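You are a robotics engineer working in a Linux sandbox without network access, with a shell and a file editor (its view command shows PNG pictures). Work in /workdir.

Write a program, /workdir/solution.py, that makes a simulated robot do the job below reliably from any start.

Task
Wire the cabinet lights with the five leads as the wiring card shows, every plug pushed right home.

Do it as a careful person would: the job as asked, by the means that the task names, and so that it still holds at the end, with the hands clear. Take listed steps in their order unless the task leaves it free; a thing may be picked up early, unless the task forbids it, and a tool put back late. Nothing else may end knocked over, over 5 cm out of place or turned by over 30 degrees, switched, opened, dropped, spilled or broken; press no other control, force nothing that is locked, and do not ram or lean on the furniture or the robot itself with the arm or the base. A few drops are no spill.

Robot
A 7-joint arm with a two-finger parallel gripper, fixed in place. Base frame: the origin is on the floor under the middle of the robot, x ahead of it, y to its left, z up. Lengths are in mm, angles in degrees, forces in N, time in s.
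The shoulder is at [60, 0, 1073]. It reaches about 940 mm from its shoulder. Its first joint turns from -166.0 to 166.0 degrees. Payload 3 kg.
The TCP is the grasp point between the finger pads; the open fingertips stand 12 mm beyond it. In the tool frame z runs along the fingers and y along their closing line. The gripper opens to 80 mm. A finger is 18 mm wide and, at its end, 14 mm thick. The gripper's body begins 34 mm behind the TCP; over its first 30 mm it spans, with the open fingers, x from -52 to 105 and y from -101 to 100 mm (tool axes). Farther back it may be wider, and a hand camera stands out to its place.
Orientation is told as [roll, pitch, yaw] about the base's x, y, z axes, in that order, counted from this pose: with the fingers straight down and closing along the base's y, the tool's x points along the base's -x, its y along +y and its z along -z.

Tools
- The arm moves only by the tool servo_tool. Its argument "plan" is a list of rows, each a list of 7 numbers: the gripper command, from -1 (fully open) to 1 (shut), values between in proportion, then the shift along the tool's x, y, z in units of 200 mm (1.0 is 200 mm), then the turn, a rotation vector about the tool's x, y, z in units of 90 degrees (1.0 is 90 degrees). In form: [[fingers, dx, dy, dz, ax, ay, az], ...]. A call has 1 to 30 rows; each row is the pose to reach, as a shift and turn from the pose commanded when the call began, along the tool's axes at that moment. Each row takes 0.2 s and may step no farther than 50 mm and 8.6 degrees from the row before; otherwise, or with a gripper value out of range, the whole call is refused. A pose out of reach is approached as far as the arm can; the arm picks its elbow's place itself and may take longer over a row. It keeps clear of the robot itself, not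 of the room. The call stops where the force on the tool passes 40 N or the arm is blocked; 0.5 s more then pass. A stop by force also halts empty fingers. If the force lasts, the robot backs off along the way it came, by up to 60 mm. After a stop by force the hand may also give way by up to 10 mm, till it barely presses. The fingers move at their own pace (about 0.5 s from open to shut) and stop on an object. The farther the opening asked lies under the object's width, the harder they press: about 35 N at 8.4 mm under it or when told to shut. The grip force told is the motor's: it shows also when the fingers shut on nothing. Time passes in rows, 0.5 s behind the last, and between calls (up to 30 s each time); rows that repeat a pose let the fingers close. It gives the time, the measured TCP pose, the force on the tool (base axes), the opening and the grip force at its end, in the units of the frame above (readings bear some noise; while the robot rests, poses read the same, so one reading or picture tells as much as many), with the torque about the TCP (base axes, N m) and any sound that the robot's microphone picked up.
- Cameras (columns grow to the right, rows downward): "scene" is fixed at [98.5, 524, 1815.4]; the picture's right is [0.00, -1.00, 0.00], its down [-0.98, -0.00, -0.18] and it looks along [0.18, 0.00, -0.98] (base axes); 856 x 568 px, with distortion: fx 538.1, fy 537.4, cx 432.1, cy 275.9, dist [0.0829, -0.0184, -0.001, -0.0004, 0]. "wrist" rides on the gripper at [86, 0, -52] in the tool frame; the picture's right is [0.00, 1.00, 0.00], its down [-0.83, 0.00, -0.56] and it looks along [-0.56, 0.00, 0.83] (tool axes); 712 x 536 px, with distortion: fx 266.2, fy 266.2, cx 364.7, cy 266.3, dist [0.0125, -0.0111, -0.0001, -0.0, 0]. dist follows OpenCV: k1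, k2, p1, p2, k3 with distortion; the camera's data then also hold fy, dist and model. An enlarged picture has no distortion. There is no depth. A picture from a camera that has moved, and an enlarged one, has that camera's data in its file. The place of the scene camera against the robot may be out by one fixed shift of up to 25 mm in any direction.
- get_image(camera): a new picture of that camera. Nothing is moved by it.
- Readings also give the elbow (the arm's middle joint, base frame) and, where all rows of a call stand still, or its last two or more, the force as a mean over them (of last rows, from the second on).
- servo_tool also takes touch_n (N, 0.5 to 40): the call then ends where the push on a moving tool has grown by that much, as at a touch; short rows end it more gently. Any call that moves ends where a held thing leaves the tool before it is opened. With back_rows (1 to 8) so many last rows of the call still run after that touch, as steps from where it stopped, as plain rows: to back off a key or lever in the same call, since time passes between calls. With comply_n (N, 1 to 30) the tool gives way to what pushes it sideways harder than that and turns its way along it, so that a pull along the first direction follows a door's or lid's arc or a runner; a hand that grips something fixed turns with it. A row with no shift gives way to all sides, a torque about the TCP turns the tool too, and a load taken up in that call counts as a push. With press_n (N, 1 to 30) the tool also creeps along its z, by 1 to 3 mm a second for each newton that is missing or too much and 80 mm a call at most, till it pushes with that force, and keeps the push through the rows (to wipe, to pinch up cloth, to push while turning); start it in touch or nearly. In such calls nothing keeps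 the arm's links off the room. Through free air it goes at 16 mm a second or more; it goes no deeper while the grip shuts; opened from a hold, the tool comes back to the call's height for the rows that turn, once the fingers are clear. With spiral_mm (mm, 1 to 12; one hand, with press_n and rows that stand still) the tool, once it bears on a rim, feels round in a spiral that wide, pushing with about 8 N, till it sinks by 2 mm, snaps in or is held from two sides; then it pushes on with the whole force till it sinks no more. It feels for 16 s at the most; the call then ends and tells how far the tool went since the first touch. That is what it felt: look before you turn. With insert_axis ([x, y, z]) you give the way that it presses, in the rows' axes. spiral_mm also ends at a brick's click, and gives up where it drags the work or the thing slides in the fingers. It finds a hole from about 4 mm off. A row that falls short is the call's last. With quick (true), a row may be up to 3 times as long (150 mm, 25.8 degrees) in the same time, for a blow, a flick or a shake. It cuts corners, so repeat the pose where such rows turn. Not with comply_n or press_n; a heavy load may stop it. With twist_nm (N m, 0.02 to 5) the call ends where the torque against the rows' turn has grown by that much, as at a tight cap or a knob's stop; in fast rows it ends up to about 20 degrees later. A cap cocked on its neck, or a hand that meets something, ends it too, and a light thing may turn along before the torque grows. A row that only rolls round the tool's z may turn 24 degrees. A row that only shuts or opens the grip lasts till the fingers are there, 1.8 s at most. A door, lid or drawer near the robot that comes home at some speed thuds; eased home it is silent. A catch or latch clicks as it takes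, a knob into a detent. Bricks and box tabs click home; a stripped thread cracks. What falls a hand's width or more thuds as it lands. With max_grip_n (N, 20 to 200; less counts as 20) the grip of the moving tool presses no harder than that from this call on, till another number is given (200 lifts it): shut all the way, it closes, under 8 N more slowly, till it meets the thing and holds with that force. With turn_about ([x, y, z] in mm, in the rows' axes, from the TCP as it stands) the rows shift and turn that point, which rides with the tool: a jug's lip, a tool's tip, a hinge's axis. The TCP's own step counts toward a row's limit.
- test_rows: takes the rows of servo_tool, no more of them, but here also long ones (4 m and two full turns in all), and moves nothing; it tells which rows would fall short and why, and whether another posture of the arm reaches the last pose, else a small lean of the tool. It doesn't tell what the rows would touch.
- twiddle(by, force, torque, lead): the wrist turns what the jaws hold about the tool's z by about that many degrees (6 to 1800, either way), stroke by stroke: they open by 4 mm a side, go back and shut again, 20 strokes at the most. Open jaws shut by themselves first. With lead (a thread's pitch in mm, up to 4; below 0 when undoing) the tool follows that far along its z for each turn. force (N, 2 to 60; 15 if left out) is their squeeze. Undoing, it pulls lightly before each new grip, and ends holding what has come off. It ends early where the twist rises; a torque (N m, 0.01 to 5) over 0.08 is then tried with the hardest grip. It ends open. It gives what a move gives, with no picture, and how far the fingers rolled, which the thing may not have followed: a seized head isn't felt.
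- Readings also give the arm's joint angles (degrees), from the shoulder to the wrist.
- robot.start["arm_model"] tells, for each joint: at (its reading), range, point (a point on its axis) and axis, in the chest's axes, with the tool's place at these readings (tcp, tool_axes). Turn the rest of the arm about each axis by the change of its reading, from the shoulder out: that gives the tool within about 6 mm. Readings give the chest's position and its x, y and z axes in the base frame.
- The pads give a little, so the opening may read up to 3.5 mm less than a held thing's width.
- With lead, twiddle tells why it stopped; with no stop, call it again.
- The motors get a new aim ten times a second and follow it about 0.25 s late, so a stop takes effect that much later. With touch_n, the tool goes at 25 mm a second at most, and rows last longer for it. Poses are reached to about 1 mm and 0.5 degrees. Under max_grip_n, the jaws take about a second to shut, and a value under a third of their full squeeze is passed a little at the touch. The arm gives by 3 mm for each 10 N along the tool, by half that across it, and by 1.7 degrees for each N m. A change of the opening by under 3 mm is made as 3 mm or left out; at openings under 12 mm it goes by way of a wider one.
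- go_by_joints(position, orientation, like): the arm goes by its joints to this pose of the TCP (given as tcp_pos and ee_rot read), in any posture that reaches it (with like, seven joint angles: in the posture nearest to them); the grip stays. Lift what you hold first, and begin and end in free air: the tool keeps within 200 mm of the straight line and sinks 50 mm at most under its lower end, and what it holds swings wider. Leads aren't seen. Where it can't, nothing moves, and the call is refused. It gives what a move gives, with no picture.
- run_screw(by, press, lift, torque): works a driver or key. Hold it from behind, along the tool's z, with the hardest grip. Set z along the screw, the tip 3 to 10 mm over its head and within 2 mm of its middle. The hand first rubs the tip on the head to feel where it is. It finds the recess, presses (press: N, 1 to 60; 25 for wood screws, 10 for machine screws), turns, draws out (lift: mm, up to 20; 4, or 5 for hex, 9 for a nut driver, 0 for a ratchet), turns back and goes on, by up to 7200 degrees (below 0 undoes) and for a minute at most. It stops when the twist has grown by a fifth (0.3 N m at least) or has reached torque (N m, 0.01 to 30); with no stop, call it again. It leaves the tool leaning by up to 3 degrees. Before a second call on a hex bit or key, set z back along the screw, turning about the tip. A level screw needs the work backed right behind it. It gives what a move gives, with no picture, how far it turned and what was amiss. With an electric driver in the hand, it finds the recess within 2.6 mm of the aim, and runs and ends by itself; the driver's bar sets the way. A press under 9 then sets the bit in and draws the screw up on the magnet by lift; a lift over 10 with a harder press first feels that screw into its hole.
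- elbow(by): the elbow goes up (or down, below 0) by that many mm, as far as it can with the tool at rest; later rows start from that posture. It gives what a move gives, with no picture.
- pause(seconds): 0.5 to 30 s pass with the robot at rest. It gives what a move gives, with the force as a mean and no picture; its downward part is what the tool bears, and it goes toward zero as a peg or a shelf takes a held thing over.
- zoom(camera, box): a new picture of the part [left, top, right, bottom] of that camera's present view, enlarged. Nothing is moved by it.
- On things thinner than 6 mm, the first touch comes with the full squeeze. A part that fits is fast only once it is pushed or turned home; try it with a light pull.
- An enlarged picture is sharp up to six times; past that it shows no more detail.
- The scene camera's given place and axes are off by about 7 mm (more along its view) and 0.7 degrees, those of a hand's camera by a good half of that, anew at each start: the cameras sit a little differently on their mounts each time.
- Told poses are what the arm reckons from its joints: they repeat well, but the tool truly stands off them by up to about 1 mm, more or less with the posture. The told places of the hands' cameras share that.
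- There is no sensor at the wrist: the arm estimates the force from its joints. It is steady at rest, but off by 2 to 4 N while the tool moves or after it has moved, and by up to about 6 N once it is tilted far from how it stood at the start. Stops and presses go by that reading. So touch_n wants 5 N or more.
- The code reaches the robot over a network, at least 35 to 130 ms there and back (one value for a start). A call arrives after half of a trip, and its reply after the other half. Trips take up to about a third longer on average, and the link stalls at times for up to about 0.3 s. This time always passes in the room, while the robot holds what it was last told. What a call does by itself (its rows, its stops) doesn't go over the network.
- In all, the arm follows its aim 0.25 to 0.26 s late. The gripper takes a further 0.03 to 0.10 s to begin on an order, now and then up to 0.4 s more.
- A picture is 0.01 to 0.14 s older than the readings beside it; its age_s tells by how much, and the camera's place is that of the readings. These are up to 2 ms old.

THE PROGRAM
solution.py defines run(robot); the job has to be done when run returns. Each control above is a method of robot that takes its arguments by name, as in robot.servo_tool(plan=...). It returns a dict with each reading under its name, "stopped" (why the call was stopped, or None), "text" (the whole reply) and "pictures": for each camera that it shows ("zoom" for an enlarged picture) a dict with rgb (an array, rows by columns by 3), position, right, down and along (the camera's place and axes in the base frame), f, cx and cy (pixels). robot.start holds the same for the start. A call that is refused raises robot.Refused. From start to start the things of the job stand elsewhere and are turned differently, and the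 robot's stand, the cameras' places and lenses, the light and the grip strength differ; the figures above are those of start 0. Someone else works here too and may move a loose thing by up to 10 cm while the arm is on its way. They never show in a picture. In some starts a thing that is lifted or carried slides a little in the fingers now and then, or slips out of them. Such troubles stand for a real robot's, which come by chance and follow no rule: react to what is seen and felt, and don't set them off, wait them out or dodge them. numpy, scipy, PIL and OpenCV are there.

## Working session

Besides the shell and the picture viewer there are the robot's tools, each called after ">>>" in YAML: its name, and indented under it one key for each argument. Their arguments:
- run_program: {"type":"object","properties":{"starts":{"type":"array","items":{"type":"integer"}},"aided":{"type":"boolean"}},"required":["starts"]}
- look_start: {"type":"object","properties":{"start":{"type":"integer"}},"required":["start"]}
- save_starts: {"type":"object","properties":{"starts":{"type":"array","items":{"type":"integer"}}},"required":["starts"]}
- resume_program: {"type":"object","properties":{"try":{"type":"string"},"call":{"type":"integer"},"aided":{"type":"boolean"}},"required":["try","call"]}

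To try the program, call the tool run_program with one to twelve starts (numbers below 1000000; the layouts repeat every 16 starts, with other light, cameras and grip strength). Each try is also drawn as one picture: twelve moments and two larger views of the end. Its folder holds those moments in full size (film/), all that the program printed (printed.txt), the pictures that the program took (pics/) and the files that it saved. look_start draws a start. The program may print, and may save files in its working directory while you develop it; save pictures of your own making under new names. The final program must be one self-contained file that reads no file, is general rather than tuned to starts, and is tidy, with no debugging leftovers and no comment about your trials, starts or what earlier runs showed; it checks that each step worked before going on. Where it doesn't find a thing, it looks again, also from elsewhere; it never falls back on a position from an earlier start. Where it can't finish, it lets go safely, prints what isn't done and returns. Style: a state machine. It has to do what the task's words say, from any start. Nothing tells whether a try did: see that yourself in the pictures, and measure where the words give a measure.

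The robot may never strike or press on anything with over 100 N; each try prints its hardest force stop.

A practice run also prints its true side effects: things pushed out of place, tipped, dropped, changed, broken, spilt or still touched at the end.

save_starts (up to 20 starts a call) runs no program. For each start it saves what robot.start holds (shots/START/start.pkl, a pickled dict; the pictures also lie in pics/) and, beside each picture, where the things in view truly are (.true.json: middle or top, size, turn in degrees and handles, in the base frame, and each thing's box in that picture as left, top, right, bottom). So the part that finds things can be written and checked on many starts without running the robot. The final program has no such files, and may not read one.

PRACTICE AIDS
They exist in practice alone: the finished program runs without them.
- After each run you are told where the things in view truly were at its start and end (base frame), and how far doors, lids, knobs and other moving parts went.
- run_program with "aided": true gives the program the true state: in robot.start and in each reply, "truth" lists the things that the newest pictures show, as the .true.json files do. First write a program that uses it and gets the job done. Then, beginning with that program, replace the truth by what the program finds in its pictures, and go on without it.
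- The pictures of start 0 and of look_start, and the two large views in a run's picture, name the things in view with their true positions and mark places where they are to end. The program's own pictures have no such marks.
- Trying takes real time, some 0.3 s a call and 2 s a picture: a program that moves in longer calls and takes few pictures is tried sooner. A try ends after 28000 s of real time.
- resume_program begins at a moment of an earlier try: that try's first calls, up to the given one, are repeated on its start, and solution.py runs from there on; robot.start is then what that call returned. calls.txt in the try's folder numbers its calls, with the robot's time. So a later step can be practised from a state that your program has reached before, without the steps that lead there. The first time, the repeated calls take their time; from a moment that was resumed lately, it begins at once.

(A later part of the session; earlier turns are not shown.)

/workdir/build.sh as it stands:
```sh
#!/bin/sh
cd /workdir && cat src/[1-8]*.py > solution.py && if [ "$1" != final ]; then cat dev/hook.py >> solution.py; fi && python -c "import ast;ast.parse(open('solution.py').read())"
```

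```bash
cd /workdir && ./build.sh && cat src/60*.py src/70*.py | head -c 29000
```

```text
# -------------------------------------------------------------------------------------- grips

CARD_BOX = ((-250.0, 150.0, TABLE_Z), (750.0, 400.0, 400.0))
PIN_LENGTH = PIN_TIP[0] - BODY_HALF[0]
FULL_STRETCH = 713.0
FINGERTIP = np.array([0.0, 0.0, 12.0])
PALM = np.array([(x, y, -34.0) for x in np.linspace(-52, 105, 9) for y in np.linspace(-101, 100, 11)])
SNUG = 19.0  # the opening that clears a plug between its seated neighbours


def stretch(pose):
    """How far the wrist's middle is from the shoulder."""
    fingers = pose.axes[:, 2]
    back = pose.tcp - 207.0 * fingers - SHOULDER
    along = back @ fingers
    return math.hypot(along, np.linalg.norm(back - along * fingers) - 88.0)


def within_reach(pose):
    """The pose, leant outward about its TCP as far as the arm needs to reach it."""
    outward = level(heading(pose.tcp - SHOULDER) - 90.0)
    leant = (Pose(pose.tcp, pose.yaw, pose.lean + lean * outward) for lean in range(0, 40, 3))
    return next((option for option in leant if stretch(option) < FULL_STRETCH), pose)


def finger_points(width):
    """Points on the outside of the fingers, in the tool's frame."""
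    profile = ((12, 14.5), (3, 15), (-6, 15.2), (-14, 20), (-22, 25.5), (-33, 26))
    return np.array([(x, side * (width / 2 + share * thick), z) for x in (-9.0, 0.0, 9.0) for side in (-1, 1)
                     for share in (0.0, 0.5, 1.0) for z, thick in profile])


def box_distances(points, boxes):
    """How far each point is from the nearest box; below 0 inside."""
    low, high = np.moveaxis(np.array(boxes, float)[..., :points.shape[-1]], 1, 0)
    return np.maximum(low - points[..., None, :], points[..., None, :] - high).max(-1).min(-1)


def seated_plug(board, colour, socket, gap=0.0):
    return Plug(colour, board.world([SOCKETS[socket], -BODY_HALF[0] - gap, 0.0]), frame(board.yaw), 1.0, socket)


def seated_box(socket):
    """The room that a seated plug takes, with all that is under it."""
    return (SOCKETS[socket] - 7.0, -45.0, TABLE_Z), (SOCKETS[socket] + 7.0, 0.0, 7.0)


def in_hand(plug, pose):
    """The plug in the tool's frame as the flat pads hold it: midway between them and square to them."""
    pin, side = unit((plug.axes[:, 0] @ pose.axes) * [1.0, 0.0, 1.0]), np.array([0.0, 1.0, 0.0])
    return Plug(plug.colour, ((plug.middle - pose.tcp) @ pose.axes) * [1.0, 0.0, 1.0],
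                np.column_stack([pin, side, np.cross(pin, side)]), plug.score)


def in_room(held, pose):
    return Plug(held.colour, pose.point(held.middle), pose.axes @ held.axes, held.score)


def fit_held(view, held, pose):
    """The held plug in the tool's frame as the view shows it, in case it slid."""
    def shown(points):
        x, y, z = ((points - pose.tcp) @ pose.axes).T
        return (abs(y) < 6.0) | (x > 10.5) | (z > 16.0)

    def fit(along, down, pitch):
        plug = fit_plug(edges, expected.moved([along, 0, down], [0, pitch, 0]), (1.5, 0.4, 1.5, 1, 3, 0.7), (2.5, 1.5, 1, 0.7), shown)
        return Plug(held.colour, (plug.middle - pose.tcp) @ pose.axes, pose.axes.T @ plug.axes, plug.score)

    expected = in_room(held, pose)
    edges = [Edges(view, held.colour, expected.middle, shaded=True)]
    plain = fit(0, 0, 0)
    if plain.score > 0.8:
        return plain
    slid = max((fit(*start) for start in itertools.product((-6, -3, 0, 3, 6), (2, -1, -4), (-16, -8, 0, 8, 16))), key=lambda plug: plug.score)
    return slid if slid.score > plain.score + 0.12 else plain


def seating_pose(board, held, hole, depth, roll):
    """The hand's pose that has the held plug in line with a hole, its tip this deep in it."""
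    way, upright = board.axes[:, 1], frame(board.yaw) @ FINGERS_DOWN
    pin = upright @ held.axes[:, 0]
    swing = unit(np.cross(pin, way)) * math.degrees(math.acos(np.clip(pin @ way, -1, 1)))
    pose = Pose.from_axes(hole, turn(way * roll) @ turn(swing) @ upright, wrist_yaw(board.yaw, hole))
    return pose.placing(held.point(PIN_TIP), hole + depth * way)


class Grip:
    def __init__(self, pose, width, cost):
        self.pose, self.width, self.cost = pose, width, cost


class Room:
    """What is in the hand's way, and the grips that keep clear of it."""

    def __init__(self, board, seated, leads):
        self.board, self.seated, self.leads = board, list(seated), leads
        self.loose = [plug for lead in leads for plug in lead.loose if plug.score]
        self.cables = np.concatenate([np.zeros((0, 3))] + [lead.cable for lead in leads])

    def boxes(self, but=None):
        return [BOARD_BOX, CARD_BOX] + MODULE_BOXES + [seated_box(name) for name in self.seated if name != but]

    def clearance(self, pose, width, but=None):
        """How far the hand is from the table, the kit and the seated plugs."""
        fingers, palm = (self.board.local(pose.point(points)) for points in (finger_points(width), PALM))
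        return min(box_distances(fingers, self.boxes(but)).min(), box_distances(palm, self.boxes(but)).min() + 2.0,
                   fingers[:, 2].min() - TABLE_Z + 1.0, palm[:, 2].min() - TABLE_Z - 12.0)

    def plug_clearance(self, pose, width, but=None):
        """How far the fingers are from the loose plugs."""
        fingers = pose.point(finger_points(width))
        boxes = [(-BODY_HALF, BODY_HALF), ((TAIL[0], -3.5, -3.5), (PIN_TIP[0], 3.5, 3.5))]
        return min([99.0] + [box_distances((fingers - plug.middle) @ plug.axes, boxes).min() for plug in self.loose
                             if but is None or not plug.same_as(but, 8.0)])

    def cable_under(self, pose, width):
        """How many mm of cable lie where the fingers come down and close, beside what they are to take."""
        x, y, _ = ((self.cables - pose.point(FINGERTIP)) @ pose.axes).T
        return STRIDE * np.count_nonzero((abs(x) < 11.0) & (abs(y) > 4.0) & (abs(y) < width / 2 + 15.0))

    def cable_over(self, pose, width):
        """Whether a cable hangs where the fingers come down, so that they would jam it."""
        x, y, _ = ((self.cables - pose.point(FINGERTIP)) @ pose.axes).T
        return np.any((abs(x) < 13.0) & (abs(y) < width / 2 + 18.0) & (self.cables[:, 2] > self.board.table + 8.0))

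    def seating_roll(self, held, socket):
        """The least roll about the pin with which the hand can push this plug home, or None."""
        hole = self.board.socket(socket)
        for roll in (0, 6, -6, 12, -12, 18, -18):
            if (stretch(seating_pose(self.board, held, hole, PIN_LENGTH + 8.0, roll)) < FULL_STRETCH - 3.0
                    and self.clearance(seating_pose(self.board, held, hole, PIN_LENGTH - 1.0, roll), SNUG, socket) > 0.5):
                return roll
        return None

    def plug_grip(self, plug, socket):
        """The best way to take a lying plug so that it can go into the socket, or None."""
        yaw = within_wrist(wrist_yaw(plug.yaw, plug.middle), plug.middle)
        narrowest = SNUG - 1.0 + 0.3 * abs(wrap(yaw - plug.yaw))
        options = sorted((0.12 * abs(pitch) + 0.35 * abs(roll) + 0.12 * (28 - width) + 0.4 * abs(along + 1) + 0.3 * (above - 9),
                          pitch, roll, width, along, above)
                         for pitch in (0, 8, -8, 16, -16, -24) for roll in (0, 6, -6, 12, -12) for width in (28, 23, SNUG)
                         for along in (-1, -4, 2) for above in (9, 10.5) if width >= narrowest)
        best, seatable = None, {}
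        for cost, pitch, roll, width, along, above in options:
            if best and cost >= best.cost:
                break
            pose = Pose(plug.middle, yaw, (pitch + plug.dip * (abs(plug.dip) > 8)) * level(yaw + 90) + roll * level(yaw))
            pose = pose.placing([0.0, 0.0, above], plug.point([along, 0.0, 0.0]))
            if not seatable.get(pitch, True) or stretch(pose) > FULL_STRETCH:
                continue
            gap = min(self.clearance(pose, width), self.plug_clearance(pose, width, plug))
            if gap < 1.0 or self.cable_over(pose, width):
                continue
            if pitch not in seatable:
                seatable[pitch] = self.seating_roll(in_hand(plug, pose), socket) is not None
            cost += 0.5 * max(0.0, 3.0 - gap) + 0.05 * self.cable_under(pose, width)
            if seatable[pitch] and (best is None or cost < best.cost):
                best = Grip(pose, width, cost)
        return best

    def cable_grip(self, point, yaw):
        """The way to pinch a cable that runs through this point with this heading, or None."""
        yaw = min((wrist_yaw(yaw + flip, point) for flip in (0, 180)), key=lambda yaw: abs(yaw - wrist_middle(point)))
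        for width in (16.0, 12.0):
            pose = within_reach(Pose([*point[:2], self.board.table + FINGERTIP[2]], yaw))
            pose = pose.placing(FINGERTIP, np.array([*point[:2], self.board.table]))
            pose = pose.shifted((self.board.table + 0.6 - pose.point(finger_points(width))[:, 2].min()) * UP)
            gap = min(self.clearance(pose, width), self.plug_clearance(pose, width))
            if stretch(pose) < FULL_STRETCH + 2 and gap > 1.2 and not self.cable_over(pose, width):
                above = pose.point(FINGERTIP)[2] - self.board.table
                return Grip(pose, width, 0.4 * self.cable_under(pose, width) + above + 0.2 * (16 - width))
        return None

    def seated_grip(self, plug):
        """How a plug in its socket will sit in the hand, and the roll that goes with it."""
        for pitch in (0, -8, -16, -24):
            pose = Pose.pitched(plug.middle, plug.yaw, pitch).placing([0.0, 0.0, 8.0], plug.point([-3.0, 0.0, 0.0]))
            held = in_hand(plug, pose)
            roll = self.seating_roll(held, plug.socket)
            if roll is not None:
                return held, roll
        raise Trouble(f'the plug in {plug.socket} is out of reach')


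def seat_gap(view, board, plug):
    """How far a plug stands out of its socket: infinite if the hole is empty, None if the view doesn't tell."""
    if spot_socket(view, board, plug.socket, 3.0) is not None:
        return math.inf
    edges = [Edges(view, plug.colour, plug.middle)]
    fits = [fit_plug(edges, seated_plug(board, plug.colour, plug.socket, gap), (2, 0.7, 0.5, 10, 2, 2), (2, 1.5, 1, 0.7))
            for gap in (0.0, 4.0, 8.0)]
    best = max(fits, key=lambda fit: fit.score + 0.1 * (fit is fits[0]))
    return -board.local(best.middle)[1] - BODY_HALF[0] if best.score > 0.5 else None


def spot_cable(view, colour, point, yaw):
    """The place and heading of the cable that runs nearest to this point and heading, or None."""
    across = np.arange(-16, 16.01, 0.25)
    best = (0.0, None)
    for skew in range(-30, 31, 6):
        colours, _ = view.resample(plane_grid(point, level(yaw + skew + 90), level(yaw + skew), across, np.arange(-9.0, 9.1)))
        profile = ndimage.uniform_filter1d(np.median(strength(colours, colour), axis=0), 7)
        ridge = profile[14:-14] - np.maximum(profile[:-28], profile[28:])
        score = np.minimum(ridge, 0.3 + 0.2 * ridge) * np.exp(-(across[14:-14] / 12) ** 2)
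        if score.max() > max(best[0], 0.07):
            best = (score.max(), (point + across[14 + score.argmax()] * level(yaw + skew + 90), yaw + skew))
    return best[1]


# ------------------------------------------------------------------------------ what comes next

# Plans are made in the board's plane. A route is a list of (x, y, spin) for the held end of a
# cable; the spin is counted from how it lay, in degrees or as a share of the whole.
STAGE = -16.0  # the depth at which a pin's tip waits before its hole
STAGE_Y = STAGE + TAIL[0] - PIN_TIP[0]
HOME_Y = TAIL[0] - BODY_HALF[0]
OPEN_Y = (-215.0, -80.0)  # between these the table is open


def spread_evenly(points, count, weights=1.0):
    """So many points at equal distances along a line through the given ones."""
    points = np.asarray(points, float)
    along = np.r_[0, np.cumsum(np.linalg.norm(np.diff(points, axis=0) * weights, axis=1) + 1e-6)]
    return np.stack([np.interp(np.linspace(0, along[-1], count), along, column) for column in points.T], -1)


class Chain:
    """A cable and the plug on its far end as a springy chain that keeps its shape and rubs on the table."""

    STIFFNESS = 1.9e6    # in mm of cable weight, times mm squared
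    PLUG_WEIGHT = 317.0  # in mm of cable
    AIRBORNE = 76.0      # so much of the cable is off the table behind the hand

    def __init__(self, board, cable, yaw, plug):
        """The cable leaves the hand with the heading yaw."""
        points = board.local(np.vstack([cable, plug.point(TAIL)]))[:, :2]
        length = np.linalg.norm(np.diff(points, axis=0), axis=1).sum()
        links = np.diff(spread_evenly(points, max(2, round(length / 16)) + 1), axis=0)
        self.start = points[0]
        self.lengths = np.r_[np.linalg.norm(links, axis=1) + 1e-6, -TAIL[0]]
        ends = np.radians(np.array([yaw, plug.yaw]) - board.yaw + 90.0)
        self.angles = np.unwrap(np.r_[ends[0], np.arctan2(links[:, 1], links[:, 0]), ends[1]])

    def drag(self, routes, steps=42):
        """For each route, the chain's joints at each step, and how far it then turns from end to end."""
        routes = np.array([spread_evenly(route, steps, np.array([1.0, 1.0, 0.8])) for route in routes])
        lengths, count = self.lengths, len(self.lengths)
        springs = self.STIFFNESS / np.r_[lengths[0] / 2, lengths[1:-1], lengths[0] / 2]
        difference = np.eye(count) - np.eye(count, k=-1)
        arcs = np.cumsum(lengths)
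        friction = lengths * np.clip((arcs - self.AIRBORNE) / 40 + 0.5, 0.02, 1)
        friction[-2:] = friction[-2] + 0.3 * self.PLUG_WEIGHT, 0.7 * self.PLUG_WEIGHT
        later = np.maximum.outer(np.arange(count), np.arange(count))

        def onward(values):
            return np.cumsum(values[:, ::-1], 1)[:, ::-1]

        def links_at(angles):
            return lengths[:, None] * np.stack([np.cos(angles), np.sin(angles)], -1)

        angles = np.tile(self.angles[1:], (len(routes), 1))
        speeds = np.ones(angles.shape)
        joints = [routes[:, :1, :2] + np.cumsum(links_at(angles), 1)]
        for before, now in zip(np.moveaxis(routes, 1, 0), np.moveaxis(routes, 1, 0)[1:]):
            shift = (now - before)[:, None, :2]
            normals = links_at(angles + np.pi / 2)
            first = self.angles[0] + np.radians(now[:, 2])
            bending = (springs * (np.diff(np.c_[first, angles], axis=1) - np.diff(self.angles))) @ difference
            x, y = np.moveaxis(joints[-1], -1, 0)
            into_board = (np.maximum(y + np.r_[np.full(count - 1, 4.0), 12.0], 0) * (y < 25) * (arcs > self.AIRBORNE / 2)
                          * (x > BOARD_BOX[0][0]) * (x < BOARD_BOX[1][0]))
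            wall = 30.0 * (into_board > 0)
            firm = (difference.T * springs @ difference
                    + normals[..., 1, None] * normals[:, None, :, 1] * onward(wall)[:, later])
            pushed = -bending - normals[..., 1] * onward(wall * (into_board + shift[..., 1]))
            for _ in range(2):
                drag = onward(friction / (speeds + 0.3))
                change = np.linalg.solve(firm + normals @ normals.transpose(0, 2, 1) * drag[:, later],
                                         (pushed - (normals * shift).sum(2) * drag)[..., None]).clip(-0.3, 0.3)
                speeds = np.linalg.norm(shift + np.cumsum(normals * change, 1), axis=2)
            angles = angles + change[..., 0]
            joints.append(now[:, None, :2] + np.cumsum(links_at(angles), 1))
        return np.stack(joints, 1), np.degrees(angles[:, -1] - first)


def distance_to(points):
    """A function that tells how far places are from the nearest of these points."""
    def cells(places):
        return tuple(np.moveaxis(np.clip(np.round((places + 450) / 3), 0, [479, 239]).astype(int), -1, 0))

    free = np.ones((480, 240), np.uint8)
    free[0, 0] = 0
    free[cells(np.reshape(points, (-1, 2)))] = 0
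    distances = 3 * cv2.distanceTransform(free, cv2.DIST_L2, cv2.DIST_MASK_PRECISE)
    return lambda places: distances[cells(places)]


class Obstacle:
    """A lead as it lies, or as it will hang once it is wired."""

    def __init__(self, cable, plugs, hangs):
        self.cable, self.hangs = cable, hangs
        self.from_cable, self.from_plugs = distance_to(cable), distance_to(plugs)

    @classmethod
    def lying(cls, board, lead):
        plugs = [plug.point([TAIL, TAIL / 2, 0 * TAIL, PIN_TIP / 2, PIN_TIP]) for plug in lead.loose if plug.score]
        return cls(board.local(lead.cable)[:, :2], board.local(np.reshape(plugs, (-1, 3)))[:, :2], len(lead.loose) < 2)

    @classmethod
    def wired(cls, colour, *sockets):
        left, right = sorted(SOCKETS[name] for name in sockets)
        half, angles = (right - left) / 2, np.linspace(0, np.pi, 100)
        depth = math.sqrt(2 * (CABLE_LENGTH[colour] / math.pi) ** 2 - half ** 2)
        arc = np.c_[left + half * (1 - np.cos(angles)), HOME_Y - depth * np.sin(angles)]
        return cls(spread_evenly([(left, 0), *arc, (right, 0)], 130), np.zeros((0, 2)), True)

    def risk(self, joints):
        """For each route, the cost of ploughing into this lead and of the plug's ending beside it."""
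        moves, places = np.linalg.norm(np.diff(joints, axis=1), axis=3), joints[:, 1:]
        plugs, cable = self.from_plugs(places), self.from_cable(places)
        nearest = np.minimum(plugs - 5, cable)
        by_cable, by_plug, beside = (0.0015, 0.05, 7.0) if self.hangs else (0.004, 0.02, 2.0)
        return (by_cable * (ramp(nearest, 10, 4) * moves)[:, :, 4:-2].sum((1, 2))
                + by_plug * (ramp(nearest, 18, 8) * moves)[:, :, -2:].sum((1, 2))
                + 6 * ramp(plugs[:, -1, -1], 50, 20) + beside * ramp(cable[:, -1, -1], 38, 12))

    def cover(self, cable, tails, middles):
        """How badly this lead hangs over a loose one's cable or the places for the fingers at its plugs, from 0 to 1."""
        aside = 0.8 * (middles - tails)[..., ::-1] * [-1, 1]
        fingers = np.concatenate([middles - aside, middles, middles + aside], axis=-2)
        return np.maximum(ramp(self.from_cable(cable).min(-1), 16, 4), ramp(self.from_cable(fingers).min(-1), 28, 12))


def table_risk(board, joints, boxes):
    """For each route, the cost of the plug's nearing the table's edge, or ending where the fingers can't get at it."""
    middle = joints[:, -1, -1]
    away = np.linalg.norm((board.world(np.c_[middle, np.zeros(len(middle))]) - SHOULDER)[:, :2], axis=1)
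    return (15 * ramp(joints[:, 1:, -1, 1].min(1), OPEN_Y[0] - 15, OPEN_Y[0] - 40)
            + 3 * ramp(middle[:, 1], OPEN_Y[0] + 20, OPEN_Y[0] - 15)
            + 2 * ramp(joints[:, -1, :, 1].min(1), OPEN_Y[0] - 30, OPEN_Y[0] - 90)
            + 9 * ramp(box_distances(middle, boxes), 55, 20) + 9 * ramp(away, 760, 830))


# A step takes a plug to a socket. It has no route while the fingers can't get at the plug.
Step = collections.namedtuple('Step', 'lead plug socket route cost')
# A tug pinches a lead's cable at a point, where it has the heading yaw, and pulls it along a route.
Tug = collections.namedtuple('Tug', 'lead point yaw route cost')


def spin_to(board, yaw, place, socket):
    """By how much the wrist turns a plug on its way to a socket."""
    return wrist_yaw(board.yaw, board.socket(socket)) - wrist_yaw(yaw, place)


def route_to(board, lead, plug, socket, via=(), early=None):
    """A route for a plug's tail, with shares of the spin: even ones, unless early tells that before the last leg."""
    start, anchor = (board.local(end.point(TAIL))[:2] for end in (plug, lead.other(plug)))
    places = [start, start + 8 * unit(anchor - start)]
    if start[1] > STAGE_Y + 25:
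        places.append([places[1][0], STAGE_Y])
    places = np.array([*places, *via, [SOCKETS[socket], STAGE_Y]])
    shares = np.r_[0, np.cumsum(np.linalg.norm(np.diff(places, axis=0), axis=1))]
    shares /= shares[-1]
    if early is not None:
        shares[:-1] *= early / shares[-2]
    return np.c_[places, shares]


class Planner:
    """Weighs the steps and tugs that are open as the leads lie now."""

    COVERING = 10.0  # the cost of wiring one lead over a loose one
    NO_GRIP = 7.0    # that of a plug which has first to be pulled into the open

    def __init__(self, room, chart, takeable):
        self.room, self.board, self.chart, self.takeable = room, room.board, chart, takeable
        self.lying = {lead: Obstacle.lying(self.board, lead) for lead in room.leads}
        self.arcs = {wire: Obstacle.wired(*wire) for wire in WIRING}
        self.fresh = [lead for lead in room.leads if len(lead.loose) == 2]

    def grip(self, plug, socket):
        return self.room.plug_grip(plug, socket) if self.takeable(plug) else None

    def steps(self):
        """The steps, the best first: those that finish a lead, then those that begin one."""
        yield from sorted(self.second_steps(), key=lambda step: step.cost)
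        yield from sorted(self.first_steps(), key=lambda step: step.cost)

    def second_steps(self):
        for lead in self.room.leads:
            if len(lead.loose) == 1:
                plug = lead.loose[0]
                socket = mate(lead.other(plug).socket)
                if socket not in self.room.seated:
                    grip = self.grip(plug, socket)
                    yield Step(lead, plug, socket, grip and route_to(self.board, lead, plug, socket), grip.cost if grip else 99.0)

    def routes(self, lead, plug, socket):
        """Routes for a lead's first plug, the lead's joints along them, and their costs on an empty table."""
        board, x = self.board, SOCKETS[socket]
        routes = [route_to(board, lead, plug, socket)]
        routes += [route_to(board, lead, plug, socket, [(x + aside, out)], early)
                   for aside in (-140, -70, 0, 70, 140) for out in (-115, -190) for early in (0.0, 0.5, 1.0)]
        chain = Chain(board, lead.cable_from(plug), plug.yaw + 180.0, lead.other(plug))
        spin = spin_to(board, plug.yaw, plug.middle, socket)
        joints, turning = chain.drag([np.vstack([route, [x, HOME_Y, 1.0]]) * [1.0, 1.0, spin] for route in routes])
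        ends = board.world(np.c_[joints[:, -1, -1], np.zeros(len(routes))])
        turning += [spin_to(board, board.yaw + 180.0 + angle, end, mate(socket)) for angle, end in zip(turning, ends)]
        twisted = (abs(turning - math.copysign(180.0, SOCKETS[mate(socket)] - x)) > 90) | crossings(joints[:, -1]).any((1, 2))
        crowded = ramp(np.linalg.norm(joints[:, -1, :6] - joints[:, -1, -1:], axis=2).min(1), 50, 20)
        lengths = np.array([np.linalg.norm(np.diff(route[:, :2], axis=0), axis=1).sum() for route in routes])
        astray = board.local(lead.cable)[:, 0].mean() - (x + SOCKETS[mate(socket)]) / 2
        return routes, joints, (table_risk(board, joints, self.room.boxes() + [seated_box(socket)])
                                + 7 * twisted + 6 * crowded + 0.006 * lengths + (astray / 110) ** 2)

    def first_steps(self):
        """For each loose lead the best way to begin with it, costed with the best order for the others."""
        free = [wire for wire in WIRING if not set(wire) & set(self.room.seated)]
        obstacles = {**self.lying, **{wire: self.arcs[wire] for wire in free}}
        ways = collections.defaultdict(list)
        for lead, wire in itertools.product(self.fresh, free):
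            for plug, socket in itertools.product(lead.plugs, wire[1:] if wire[0] == lead.colour else ()):
                grip = lead.cost < LOST and self.grip(plug, socket)
                routes, joints, costs = self.routes(lead, plug, socket)
                risks = {key: obstacle.risk(joints) for key, obstacle in obstacles.items() if key is not lead}
                ways[lead, wire].append((plug, socket, grip and routes, costs + (grip.cost if grip else self.NO_GRIP), risks))

        def best_step(lead, wire, leads, wires):
            """When only these leads and wires are left to do."""
            there = [key for key in obstacles if key is not lead
                     and (key in leads if key in self.fresh else key not in wires)]
            rest = leads - {lead}
            later = remaining(rest, wires - {wire}) + self.COVERING * sum(self.cover(self.arcs[wire], other) for other in rest)
            steps = []
            for plug, socket, routes, costs, risks in ways[lead, wire]:
                costs = costs + sum(risks[key] for key in there)
                steps.append(Step(lead, plug, socket, routes[costs.argmin()] if routes else None, costs.min() + later))
            return min(steps, key=lambda step: step.cost)

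        def best_steps(leads, wires):
            for lead in leads:
                steps = [best_step(lead, wire, leads, wires) for wire in wires if wire[0] == lead.colour]
                if steps:
                    yield min(steps, key=lambda step: step.cost)

        @functools.lru_cache(maxsize=None)
        def remaining(leads, wires):
            return min((step.cost for step in best_steps(leads, wires)), default=0.0)

        return best_steps(frozenset(self.fresh), frozenset(free))

    def cover(self, obstacle, lead):
        tails, middles = self.board.local([[plug.point(at) for plug in lead.plugs] for at in (TAIL, 0 * TAIL)])[..., :2]
        return float(obstacle.cover(self.lying[lead].cable, tails, middles))

    def hindrances(self, step):
        """The leads to pull away before a step, each with what it is to come clear of and what that is worth."""
        arc = next(arc for wire, arc in self.arcs.items() if step.socket in wire)
        for lead in self.fresh:
            above = [self.lying[other] for other in self.room.leads if other not in self.fresh] if lead is step.lead else [arc]
            cover = max((self.cover(obstacle, lead) for obstacle in above), default=0.0)
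            if cover > 0.65 and (lead is not step.lead or step.route is not None):
                yield lead, above, 1.5 * self.COVERING * cover
        if step.route is None:
            yield step.lead, [], math.inf

    def holds(self, lead, tried):
        """The best places at which to pinch a cable: cost, index and heading. Places already tried cost more."""
        cable, pixels = lead.cable, self.chart.view.project(lead.cable)
        shown = ndimage.map_coordinates(ndimage.maximum_filter(self.chart.leads[lead.colour], 3), pixels.T[::-1], order=1)
        found = []
        for k in range(4, len(cable) - 4, 2):
            yaw = heading(cable[k - 2] - cable[k + 2])
            grip = shown[k - 3:k + 4].mean() > 0.5 and self.room.cable_grip(cable[k], yaw)
            if grip:
                from_plug = min(way for plug, way in zip(lead.plugs, (k, len(cable) - k)) if not plug.socket)
                found.append((grip.cost + 0.03 * from_plug + 3 * sum(np.linalg.norm(cable[k] - point) < 15 for point in tried), k, yaw))
        holds = []
        for hold in sorted(found):
            if all(abs(hold[1] - other[1]) > 10 for other in holds):
                holds.append(hold)
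        return holds[:7]

    def tug(self, lead, above, tried):
        """The least risky way to pull a lead into the open and from under the obstacles above, or None."""
        board, boxes, tugs = self.board, self.room.boxes(), []
        others = [obstacle for other, obstacle in self.lying.items() if other is not lead]
        for cost, k, yaw in self.holds(lead, tried):
            start = board.local(lead.cable[k])[:2]
            halves = list(zip(lead.plugs, (lead.cable[k::-1], lead.cable[k:]), (yaw, yaw + 180.0)))
            ends = np.array([(*(start + (dx, dy)), spin) for dx in range(-150, 151, 30) for dy in range(-180, 121, 30)
                             for spin in (-50, 0, 50) if 25 < math.hypot(dx, dy) < 200])
            fine = (ends[:, 1] > OPEN_Y[0]) & (ends[:, 1] < OPEN_Y[1] + 10)
            for plug, cable, _ in halves:
                if plug.socket:
                    anchor = board.local(plug.point(TAIL))[:2]
                    fine &= np.linalg.norm(ends[:, :2] - anchor, axis=1) < max(0.85 * STRIDE * len(cable), np.linalg.norm(start - anchor))
            routes = np.array([[(*start, 0.0), end] for end in ends[fine]])
            if not len(routes):
                continue
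            passed = start + np.linspace(0.2, 1, 9)[:, None] * (routes[:, 1:, :2] - start)
            costs = (cost + 0.01 * abs(routes[:, 1, 2]) + 0.01 * np.linalg.norm(routes[:, 1, :2] - start, axis=1)
                     + 20 * ramp(box_distances(passed, boxes).min(1), 24, 12)
                     + sum(3 * ramp(np.minimum(other.from_plugs(passed), other.from_cable(passed)), 24, 10).mean(1) for other in others))
            landed = [Chain(board, cable, way, plug).drag(routes, 20)[0] for plug, cable, way in halves if not plug.socket]
            for joints in landed:
                costs += (table_risk(board, joints, boxes) + sum(other.risk(joints) for other in others)) / math.sqrt(len(landed))
            if len(landed) == 2:
    
```

>>> run_program:
  starts: [1,9,10,11,12,15]

```text
start 1: the program ran to its end; ended at 466 s after 264 calls; force stops 0; side effects: none; picture: runs/012_start1/film.png
truly, at the start (base frame, mm): red lead middle [56.0, 684.0, 743.0]; red plug middle [120.0, 656.0, 747.0], turned -138.0 degrees; red plug middle [76.0, 618.0, 747.0], turned -138.0 degrees; blue lead middle [190.0, 565.0, 743.0]; blue plug middle [233.0, 511.0, 747.0], turned -167.0 degrees; blue plug middle [177.0, 497.0, 747.0], turned -167.0 degrees; white lead middle [278.0, 413.0, 743.0]; white plug middle [379.0, 397.0, 747.0], turned -116.0 degrees; white plug middle [354.0, 345.0, 747.0], turned -116.0 degrees; white lead middle [420.0, 368.0, 743.0]; white plug middle [498.0, 330.0, 747.0], turned -141.0 degrees; white plug middle [452.0, 294.0, 747.0], turned -141.0 degrees; white lead middle [618.0, 199.0, 743.0]; white plug middle [667.0, 109.0, 747.0], turned -168.0 degrees; white plug middle [610.0, 97.0, 747.0], turned -168.0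 degrees
truly, at the end (base frame, mm): red lead middle [248.0, 538.0, 766.0]; red plug middle [263.0, 609.0, 773.0], turned -45.0 degrees; red plug middle [319.0, 553.0, 773.0], turned -45.0 degrees; blue lead middle [329.0, 454.0, 769.0]; blue plug middle [348.0, 524.0, 774.0], turned -45.0 degrees; blue plug middle [399.0, 473.0, 773.0], turned -45.0 degrees; white lead middle [416.0, 328.0, 756.0]; white plug middle [426.0, 446.0, 773.0], turned -45.0 degrees; white plug middle [535.0, 337.0, 773.0], turned -45.0 degrees; white lead middle [466.0, 299.0, 753.0]; white plug middle [453.0, 419.0, 773.0], turned -45.0 degrees; white plug middle [592.0, 281.0, 773.0], turned -45.0 degrees; white lead middle [523.0, 273.0, 755.0]; white plug middle [480.0, 392.0, 773.0], turned -45.0 degrees; white plug middle [648.0, 224.0, 773.0], turned -45.0 degrees
seated 10 surveys 11 recover 0 real 937

start 9: the program ran to its end; ended at 522 s after 284 calls; force stops 0; side effects: none; picture: runs/012_start9/film.png
truly, at the start (base frame, mm): red lead middle [81.0, 626.0, 743.0]; red plug middle [147.0, 605.0, 747.0], turned -133.0 degrees; red plug middle [107.0, 562.0, 747.0], turned -133.0 degrees; blue lead middle [255.0, 492.0, 743.0]; blue plug middle [319.0, 464.0, 747.0], turned -139.0 degrees; blue plug middle [276.0, 425.0, 747.0], turned -139.0 degrees; white lead middle [328.0, 521.0, 743.0]; white plug middle [419.0, 475.0, 747.0], turned -134.0 degrees; white plug middle [379.0, 433.0, 747.0], turned -134.0 degrees; white lead middle [470.0, 284.0, 743.0]; white plug middle [572.0, 285.0, 747.0], turned -106.0 degrees; white plug middle [556.0, 230.0, 747.0], turned -106.0 degrees; white lead middle [765.0, 211.0, 744.0]; white plug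 middle [855.0, 194.0, 747.0], turned -168.0 degrees; white plug middle [798.0, 182.0, 747.0], turned -168.0 degrees
truly, at the end (base frame, mm): red lead middle [296.0, 578.0, 770.0]; red plug middle [298.0, 645.0, 773.0], turned -45.0 degrees; red plug middle [355.0, 588.0, 773.0], turned -45.0 degrees; blue lead middle [365.0, 490.0, 768.0]; blue plug middle [383.0, 560.0, 773.0], turned -45.0 degrees; blue plug middle [435.0, 508.0, 773.0], turned -45.0 degrees; white lead middle [470.0, 372.0, 759.0]; white plug middle [462.0, 481.0, 773.0], turned -45.0 degrees; white plug middle [570.0, 372.0, 773.0], turned -45.0 degrees; white lead middle [498.0, 327.0, 755.0]; white plug middle [488.0, 454.0, 773.0], turned -45.0 degrees; white plug middle [627.0, 316.0, 773.0], turned -45.0 degrees; white lead middle [558.0, 293.0, 759.0]; white plug middle [515.0, 428.0, 773.0], turned -45.0 degrees; white plug middle [683.0, 259.0, 773.0], turned -45.0 degrees
seated 10 surveys 13 recover 0 real 1018

start 10: the program ran to its end; ended at 500 s after 264 calls; force stops 0; side effects: none; picture: runs/012_start10/film.png
truly, at the start (base frame, mm): red lead middle [215.0, 769.0, 743.0]; red plug middle [268.0, 725.0, 747.0], turned -155.0 degrees; red plug middle [216.0, 700.0, 747.0], turned -155.0 degrees; blue lead middle [257.0, 492.0, 743.0]; blue plug middle [325.0, 477.0, 747.0], turned -127.0 degrees; blue plug middle [289.0, 431.0, 747.0], turned -127.0 degrees; white lead middle [399.0, 564.0, 743.0]; white plug middle [475.0, 496.0, 747.0], turned -149.0 degrees; white plug middle [425.0, 466.0, 747.0], turned -149.0 degrees; white lead middle [554.0, 392.0, 743.0]; white plug middle [602.0, 302.0, 747.0], turned -169.0 degrees;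 white plug middle [545.0, 291.0, 747.0], turned -169.0 degrees; white lead middle [672.0, 244.0, 743.0]; white plug middle [769.0, 212.0, 747.0], turned -125.0 degrees; white plug middle [735.0, 164.0, 747.0], turned -125.0 degrees
truly, at the end (base frame, mm): red lead middle [381.0, 576.0, 760.0]; red plug middle [369.0, 645.0, 773.0], turned 135.0 degrees; red plug middle [425.0, 588.0, 773.0], turned -45.0 degrees; blue lead middle [435.0, 490.0, 768.0]; blue plug middle [454.0, 560.0, 773.0], turned -45.0 degrees; blue plug middle [505.0, 508.0, 773.0], turned -45.0 degrees; white lead middle [590.0, 336.0, 760.0]; white plug middle [559.0, 454.0, 773.0], turned -45.0 degrees; white plug middle [698.0, 316.0, 773.0], turned -45.0 degrees; white lead middle [523.0, 363.0, 756.0]; white plug middle [532.0, 481.0, 773.0], turned -45.0 degrees; white plug middle [641.0, 372.0, 773.0], turned -45.0 degrees; white lead middle [634.0, 326.0, 768.0]; white plug middle [586.0, 428.0, 773.0], turned -45.0 degrees; white plug middle [754.0, 260.0, 773.0], turned -47.0 degrees
seated 10 surveys 11 recover 0 real 960

start 11: the program ran to its end; ended at 496 s after 264 calls; force stops 0; side effects: none; picture: runs/012_start11/film.png
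truly, at the start (base frame, mm): red lead middle [-17.0, 622.0, 743.0]; red plug middle [50.0, 636.0, 747.0], turned -103.0 degrees; red plug middle [38.0, 580.0, 747.0], turned -103.0 degrees; blue lead middle [164.0, 460.0, 743.0]; blue plug middle [234.0, 464.0, 747.0], turned -112.0 degrees; blue plug middle [213.0, 410.0, 747.0], turned -112.0 degrees; white lead middle [254.0, 512.0, 743.0]; white plug middle [344.0, 463.0, 747.0], turned -135.0 degrees; white plug middle [302.0, 422.0, 747.0], turned -135.0 degrees; white lead middle [379.0, 321.0, 743.0]; white plug middle [477.0, 295.0, 747.0], turned -122.0 degrees; white plug middle [447.0, 245.0, 747.0], turned -122.0 degrees; white lead middle [448.0, 136.0, 743.0]; white plug middle [550.0, 140.0, 747.0], turned -105.0 degrees; white plug middle [535.0, 84.0, 747.0], turned -105.0 degrees
truly, at the end (base frame, mm): red lead middle [212.0, 573.0, 767.0]; red plug middle [227.0, 645.0, 773.0], turned -45.0 degrees; red plug middle [284.0, 588.0, 773.0], turned -45.0 degrees; blue lead middle [294.0, 490.0, 768.0]; blue plug middle [312.0, 560.0, 773.0], turned -45.0 degrees; blue plug middle [364.0, 508.0, 773.0], turned -45.0 degrees; white lead middle [400.0, 373.0, 757.0]; white plug middle [391.0, 481.0, 772.0], turned -44.0 degrees; white plug middle [500.0, 372.0, 773.0], turned -45.0 degrees; white lead middle [428.0, 327.0, 756.0]; white plug middle [418.0, 454.0, 773.0], turned -45.0 degrees; white plug middle [556.0, 316.0, 773.0], turned -45.0 degrees; white lead middle [477.0, 292.0, 760.0]; white plug middle [445.0, 427.0, 773.0], turned -44.0 degrees; white plug middle [613.0, 259.0, 773.0], turned -45.0 degrees
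seated 10 surveys 11 recover 0 real 944

start 12: the program ran to its end; ended at 470 s after 264 calls; force stops 0; side effects: none; picture: runs/012_start12/film.png
truly, at the start (base frame, mm): red lead middle [70.0, 556.0, 743.0]; red plug middle [138.0, 541.0, 747.0], turned -127.0 degrees; red plug middle [103.0, 494.0, 747.0], turned -127.0 degrees; blue lead middle [195.0, 615.0, 743.0]; blue plug middle [258.0, 584.0, 747.0], turned -141.0 degrees; blue plug middle [213.0, 548.0, 747.0], turned -141.0 degrees; white lead middle [289.0, 438.0, 743.0]; white plug middle [390.0, 429.0, 747.0], turned -112.0 degrees; white plug middle [369.0, 375.0, 747.0], turned -112.0 degrees; white lead middle [457.0, 370.0, 743.0]; white plug middle [517.0, 286.0, 747.0], turned -164.0 degrees; white plug middle [461.0, 270.0, 747.0], turned -164.0 degrees; white lead middle [533.0, 230.0, 743.0]; white plug middle [567.0, 150.0, 747.0], turned -161.0 degrees; white plug middle [512.0, 132.0, 747.0], turned -161.0 degrees
truly, at the end (base frame, mm): red lead middle [274.0, 567.0, 759.0]; red plug middle [319.0, 553.0, 773.0], turned -45.0 degrees; red plug middle [263.0, 609.0, 773.0], turned -45.0 degrees; blue lead middle [329.0, 454.0, 767.0]; blue plug middle [348.0, 524.0, 773.0], turned -45.0 degrees; blue plug middle [399.0, 473.0, 773.0], turned -45.0 degrees; white lead middle [416.0, 328.0, 757.0]; white plug middle [426.0, 446.0, 773.0], turned -45.0 degrees; white plug middle [535.0, 337.0, 773.0], turned -45.0 degrees; white lead middle [464.0, 293.0, 755.0]; white plug middle [453.0, 419.0, 773.0], turned -45.0 degrees; white plug middle [591.0, 281.0, 773.0], turned -46.0 degrees; white lead middle [536.0, 289.0, 762.0]; white plug middle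 [480.0, 392.0, 773.0], turned -45.0 degrees; white plug middle [648.0, 224.0, 773.0], turned -38.0 degrees
seated 10 surveys 12 recover 0 real 904

start 15: the program ran to its end; ended at 553 s after 302 calls; force stops 0; side effects: none; picture: runs/012_start15/film.png
truly, at the start (base frame, mm): red lead middle [59.0, 550.0, 743.0]; red plug middle [128.0, 546.0, 747.0], turned -118.0 degrees; red plug middle [100.0, 494.0, 747.0], turned -118.0 degrees; blue lead middle [250.0, 512.0, 743.0]; blue plug middle [313.0, 483.0, 747.0], turned -139.0 degrees; blue plug middle [269.0, 445.0, 747.0], turned -139.0 degrees; white lead middle [331.0, 441.0, 743.0]; white plug middle [417.0, 394.0, 747.0], turned -128.0 degrees; white plug middle [381.0, 348.0, 747.0], turned -128.0 degrees; white lead middle [357.0, 267.0, 743.0]; white plug middle [439.0, 206.0, 747.0], turned -143.0 degrees; white plug middle [392.0, 172.0, 747.0], turned -143.0 degrees; white lead middle [481.0, 161.0, 743.0]; white plug middle [539.0, 108.0, 747.0], turned -122.0 degrees; white plug middle [508.0, 59.0, 747.0], turned -122.0 degrees
truly, at the end (base frame, mm): red lead middle [248.0, 537.0, 768.0]; red plug middle [263.0, 609.0, 773.0], turned -45.0 degrees; red plug middle [319.0, 553.0, 773.0], turned -45.0 degrees; blue lead middle [330.0, 454.0, 768.0]; blue plug middle [348.0, 524.0, 773.0], turned -45.0 degrees; blue plug middle [399.0, 473.0, 773.0], turned -45.0 degrees; white lead middle [409.0, 343.0, 755.0]; white plug middle [426.0, 446.0, 773.0], turned -45.0 degrees; white plug middle [535.0, 337.0, 773.0], turned -45.0 degrees; white lead middle [513.0, 257.0, 756.0]; white plug middle [480.0, 392.0, 773.0], turned -45.0 degrees; white plug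 middle [648.0, 224.0, 773.0], turned -46.0 degrees; white lead middle [457.0, 301.0, 759.0]; white plug middle [453.0, 419.0, 773.0], turned -45.0 degrees; white plug middle [592.0, 280.0, 773.0], turned -45.0 degrees
seated 10 surveys 15 recover 0 real 1044
```

View /workdir/runs/012_start10/film.png

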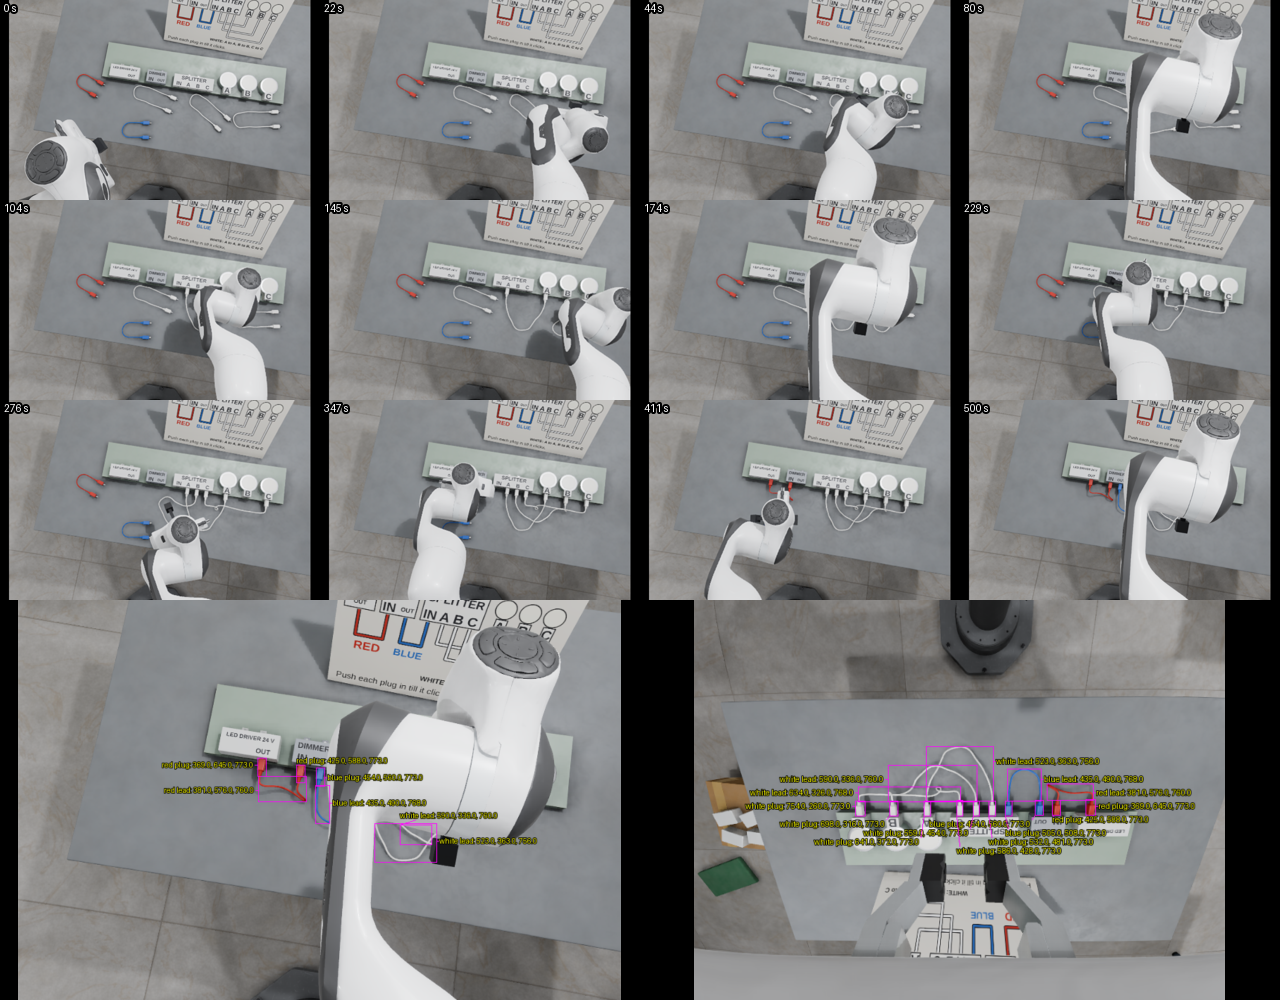

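```bash
cd /workdir && cat dev/brief.sh && cat dev/hook.py && dev/brief.sh 'runs/012_start1[02]' 200 80; ls runs/012_start10 runs/012_start10/film | head -80
```

```text
#!/bin/sh
for d in /workdir/runs/$1; do echo "== $(basename $d)"; grep -n "TROUBLE\|SLID\|left the\|TUG\|REPAIR\|MISSED\|NOCLICK\|RELOOK\|not done\|cpu\|Traceback\|Error\|thud\|gap .* None\|gap .* inf" $d/log.txt | sed 's/the force on the tool changed by as much as was asked.*/touch/; s/  */ /g' | cut -c1-${2:-190} | head -${3:-25}; done


# ======== development log (not part of the final program)
import pickle, time, traceback
_LOG = open('log.txt', 'w', buffering=1)
def _log(*a): print(*a, file=_LOG)
def _r(v, n=1): return None if v is None else np.round(np.asarray(v, float), n).tolist()
def _pl(job, p): return f"{p.colour[0]}{_r(job.board.local(p.middle))} h{wrap(p.yaw - job.board.yaw + 90):.0f} d{p.dip:.0f} s{p.score:.2f}" + (f" [{p.socket}]" if p.socket else '')
def _hd(p): return f"{_r(p.middle)} tip{_r(p.point(PIN_TIP))} rot{_r(turn_between(FINGERS_DOWN, p.axes), 0)} s{p.score:.2f}"
class _Robot:
    def __init__(self, robot):
        self._r, self.start, self.Refused, self.n, self.clock, self.looks = robot, robot.start, robot.Refused, 0, 0, []
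    def __getattr__(self, name):
        def call(**kw):
            self.n += 1
            r = getattr(self._r, name)(**kw)
            self.clock = r.get('clock', self.clock)
            if r.get('stopped') or r.get('heard') or 'spiral_mm' in kw:
                _log(f"      #{self.n} stopped={str(r.get('stopped')).replace('the force on the tool changed by as much as was asked', 'touch').split('; the commanded')[0][:200]} heard={r.get('heard')} F={r.get('wrist_force')} w={r.get('gripper_width')}")
            return r
        return call
def _spy(name, show):
    inner = globals()[name]
    def f(*a, **k):
        r = inner(*a, **k); _log('   ' + show(r, *a)); return r
    globals()[name] = f
_spy('fit_held', lambda r, v, held, pose: f'held {_hd(held)} seen {_hd(r)}' + ' SLID' * bool(abs((r.point(PIN_TIP) - held.point(PIN_TIP))[2]) > 1.6 or abs((r.point(PIN_TIP) - held.point(PIN_TIP))[0]) > 2.2 or r.score < 0.7))
_spy('seat_gap', lambda r, v, b, p: f'gap {p.socket} {_r(r)}')
_spy('spot_cable', lambda r, v, c, p, yaw: f'cable {r and (_r(r[0] - p), r[1] - yaw)}')
_spy('adjust', lambda r, *a: f'board {_r(r[0].origin)} {r[0].yaw:.1f} fix {_r(r[1])} miss {r[2]:.2f}')
_look = Arm.look
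def _look2(self, points):
    v = _look(self, points); self.robot.looks.append(v.picture); return v
Arm.look = _look2
def _wrap(name):
    inner = getattr(Job, name)
    def state(self):
        t, rb = time.process_time(), self.robot
        rb.looks = []
        _log(f"#{rb.n} t={rb.clock:.0f} {name}")
        nxt = None
        try:
            nxt = inner(self)
            return nxt
        except Exception as e:
            _log('   TROUBLE', name, repr(e)[:260])
            if not isinstance(e, Trouble): _log(traceback.format_exc())
            raise
        finally:
            try: _after(self, name, getattr(nxt, '__name__', None))
            except Exception: _log(traceback.format_exc())
            if time.process_time() - t > 8: _log(f'   cpu {time.process_time() - t:.1f}')
    state.__name__ = name
    setattr(Job, name, state)
def _dump(job, name, **more):
    d = dict(name=name, n=job.robot.n, board=(job.board.origin, job.board.yaw), fix=job.arm.fix, seated={k: p.colour for k, p in job.seated.items()},
             pics=[{k: (cv2.imencode('.jpg', v, [1, 97])[1] if k == 'rgb' else v) for k, v in p.items()} for p in job.robot.looks],
             pose=vars(job.arm.measured()), socket=job.socket, **more)
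    pickle.dump(d, open(f'{job.robot.n:04d}_{name}.pkl', 'wb'))
def _after(job, name, nxt):
    V = lambda p: p and dict(vars(p))
    if name == 'survey' and job.robot.looks:
        if len(job.robot.looks) > 2: _log('   RELOOK', len(job.robot.looks) // 2)
        for l in job.leads:
            if l.loose or l.cost > 25: _log(f'   lead c{l.cost:.0f} L{3 * len(l.cable)}', ' | '.join(_pl(job, p) for p in l.plugs))
        _dump(job, name, leads=[([V(p) for p in l.plugs], l.cable, l.cost) for l in job.leads])
    if name == 'choose' and nxt == 'approach': _log('   step', _pl(job, job.plug), '->', job.socket, _r(job.plan.route[2:-1]), f'c{job.plan.cost:.1f}')
    if name == 'choose' and nxt == 'tug': _log('   TUG', job.plan.lead.colour, _r(job.plan.route, 0), f'c{job.plan.cost:.1f}')
    if name == 'choose' and nxt in ('press_again', 'unplug'): _log('   REPAIR', nxt, job.socket)
    if name == 'approach':
        _log('   plug', _pl(job, job.plug))
        _dump(job, name, plug=V(job.plug), route=job.plan.route)
    if name == 'pick':
        _log('   width', job.arm.width, 'yaw', round(job.arm.aim.yaw), 'lean', _r(job.arm.aim.lean, 0)); _dump(job, name)
    if name == 'align':
        _log('   width', job.arm.width, 'F', _r(job.arm.force @ job.board.axes), 'roll', job.roll, 'hole', _r((job.hole - job.board.socket(job.socket)) @ job.board.axes))
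        _dump(job, name, held=V(job.held))
    if name in ('enter', 'push') and job.held: _log('   depth', _r(job.depth()), job.clicked, 'F', _r(job.arm.force @ job.board.axes), 'MISSED' * (nxt == 'back_out'), 'NOCLICK' * (name == 'push' and not job.clicked))
    if name in ('release', 'inspect', 'tug'): _dump(job, name)
for _n in 'find_board survey inspect choose approach pick carry align enter push release back_out press_again unplug tug recover finish'.split(): _wrap(_n)
_print = print
def print(*a, **k):
    if k: _print(*a, **k)
    else: _log('   SAID', *a)
def run(robot):
    t = time.time()
    job = Job(_Robot(robot))
    job.run()
    _print('seated', len(job.seated), 'surveys', job.tries['survey'], 'recover', job.tries['recover'], 'real', round(time.time() - t))
== 012_start1[02]
runs/012_start10:
0020_survey.pkl
0025_approach.pkl
0028_pick.pkl
0030_align.pkl
0037_release.pkl
0041_survey.pkl
0046_approach.pkl
0049_pick.pkl
0051_align.pkl
0058_release.pkl
0062_survey.pkl
0067_approach.pkl
0070_pick.pkl
0072_align.pkl
0077_align.pkl
0085_release.pkl
0090_survey.pkl
0095_approach.pkl
0098_pick.pkl
0100_align.pkl
0107_release.pkl
0111_survey.pkl
0116_approach.pkl
0119_pick.pkl
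0122_align.pkl
0129_release.pkl
0133_survey.pkl
0139_approach.pkl
0142_pick.pkl
0145_align.pkl
0152_release.pkl
0156_survey.pkl
0163_approach.pkl
0166_pick.pkl
0169_align.pkl
0176_release.pkl
0181_survey.pkl
0187_approach.pkl
0190_pick.pkl
0193_align.pkl
0200_release.pkl
0205_survey.pkl
0210_approach.pkl
0213_pick.pkl
0215_align.pkl
0222_release.pkl
0226_survey.pkl
0231_approach.pkl
0234_pick.pkl
0236_align.pkl
0243_release.pkl
0247_survey.pkl
0250_inspect.pkl
0253_inspect.pkl
0256_inspect.pkl
0259_inspect.pkl
0262_inspect.pkl
calls.txt
film
film.png
log.txt
pics
printed.txt
solution.py

runs/012_start10/film:
00_0s.png
01_22s.png
02_44s.png
03_80s.png
04_104s.png
05_145s.png
06_174s.png
07_229s.png
08_276s.png
09_347s.png
10_411s.png
11_500s.pnggrep: /workdir/runs/runs/012_start1[02]/log.txt: No such file or directory
```

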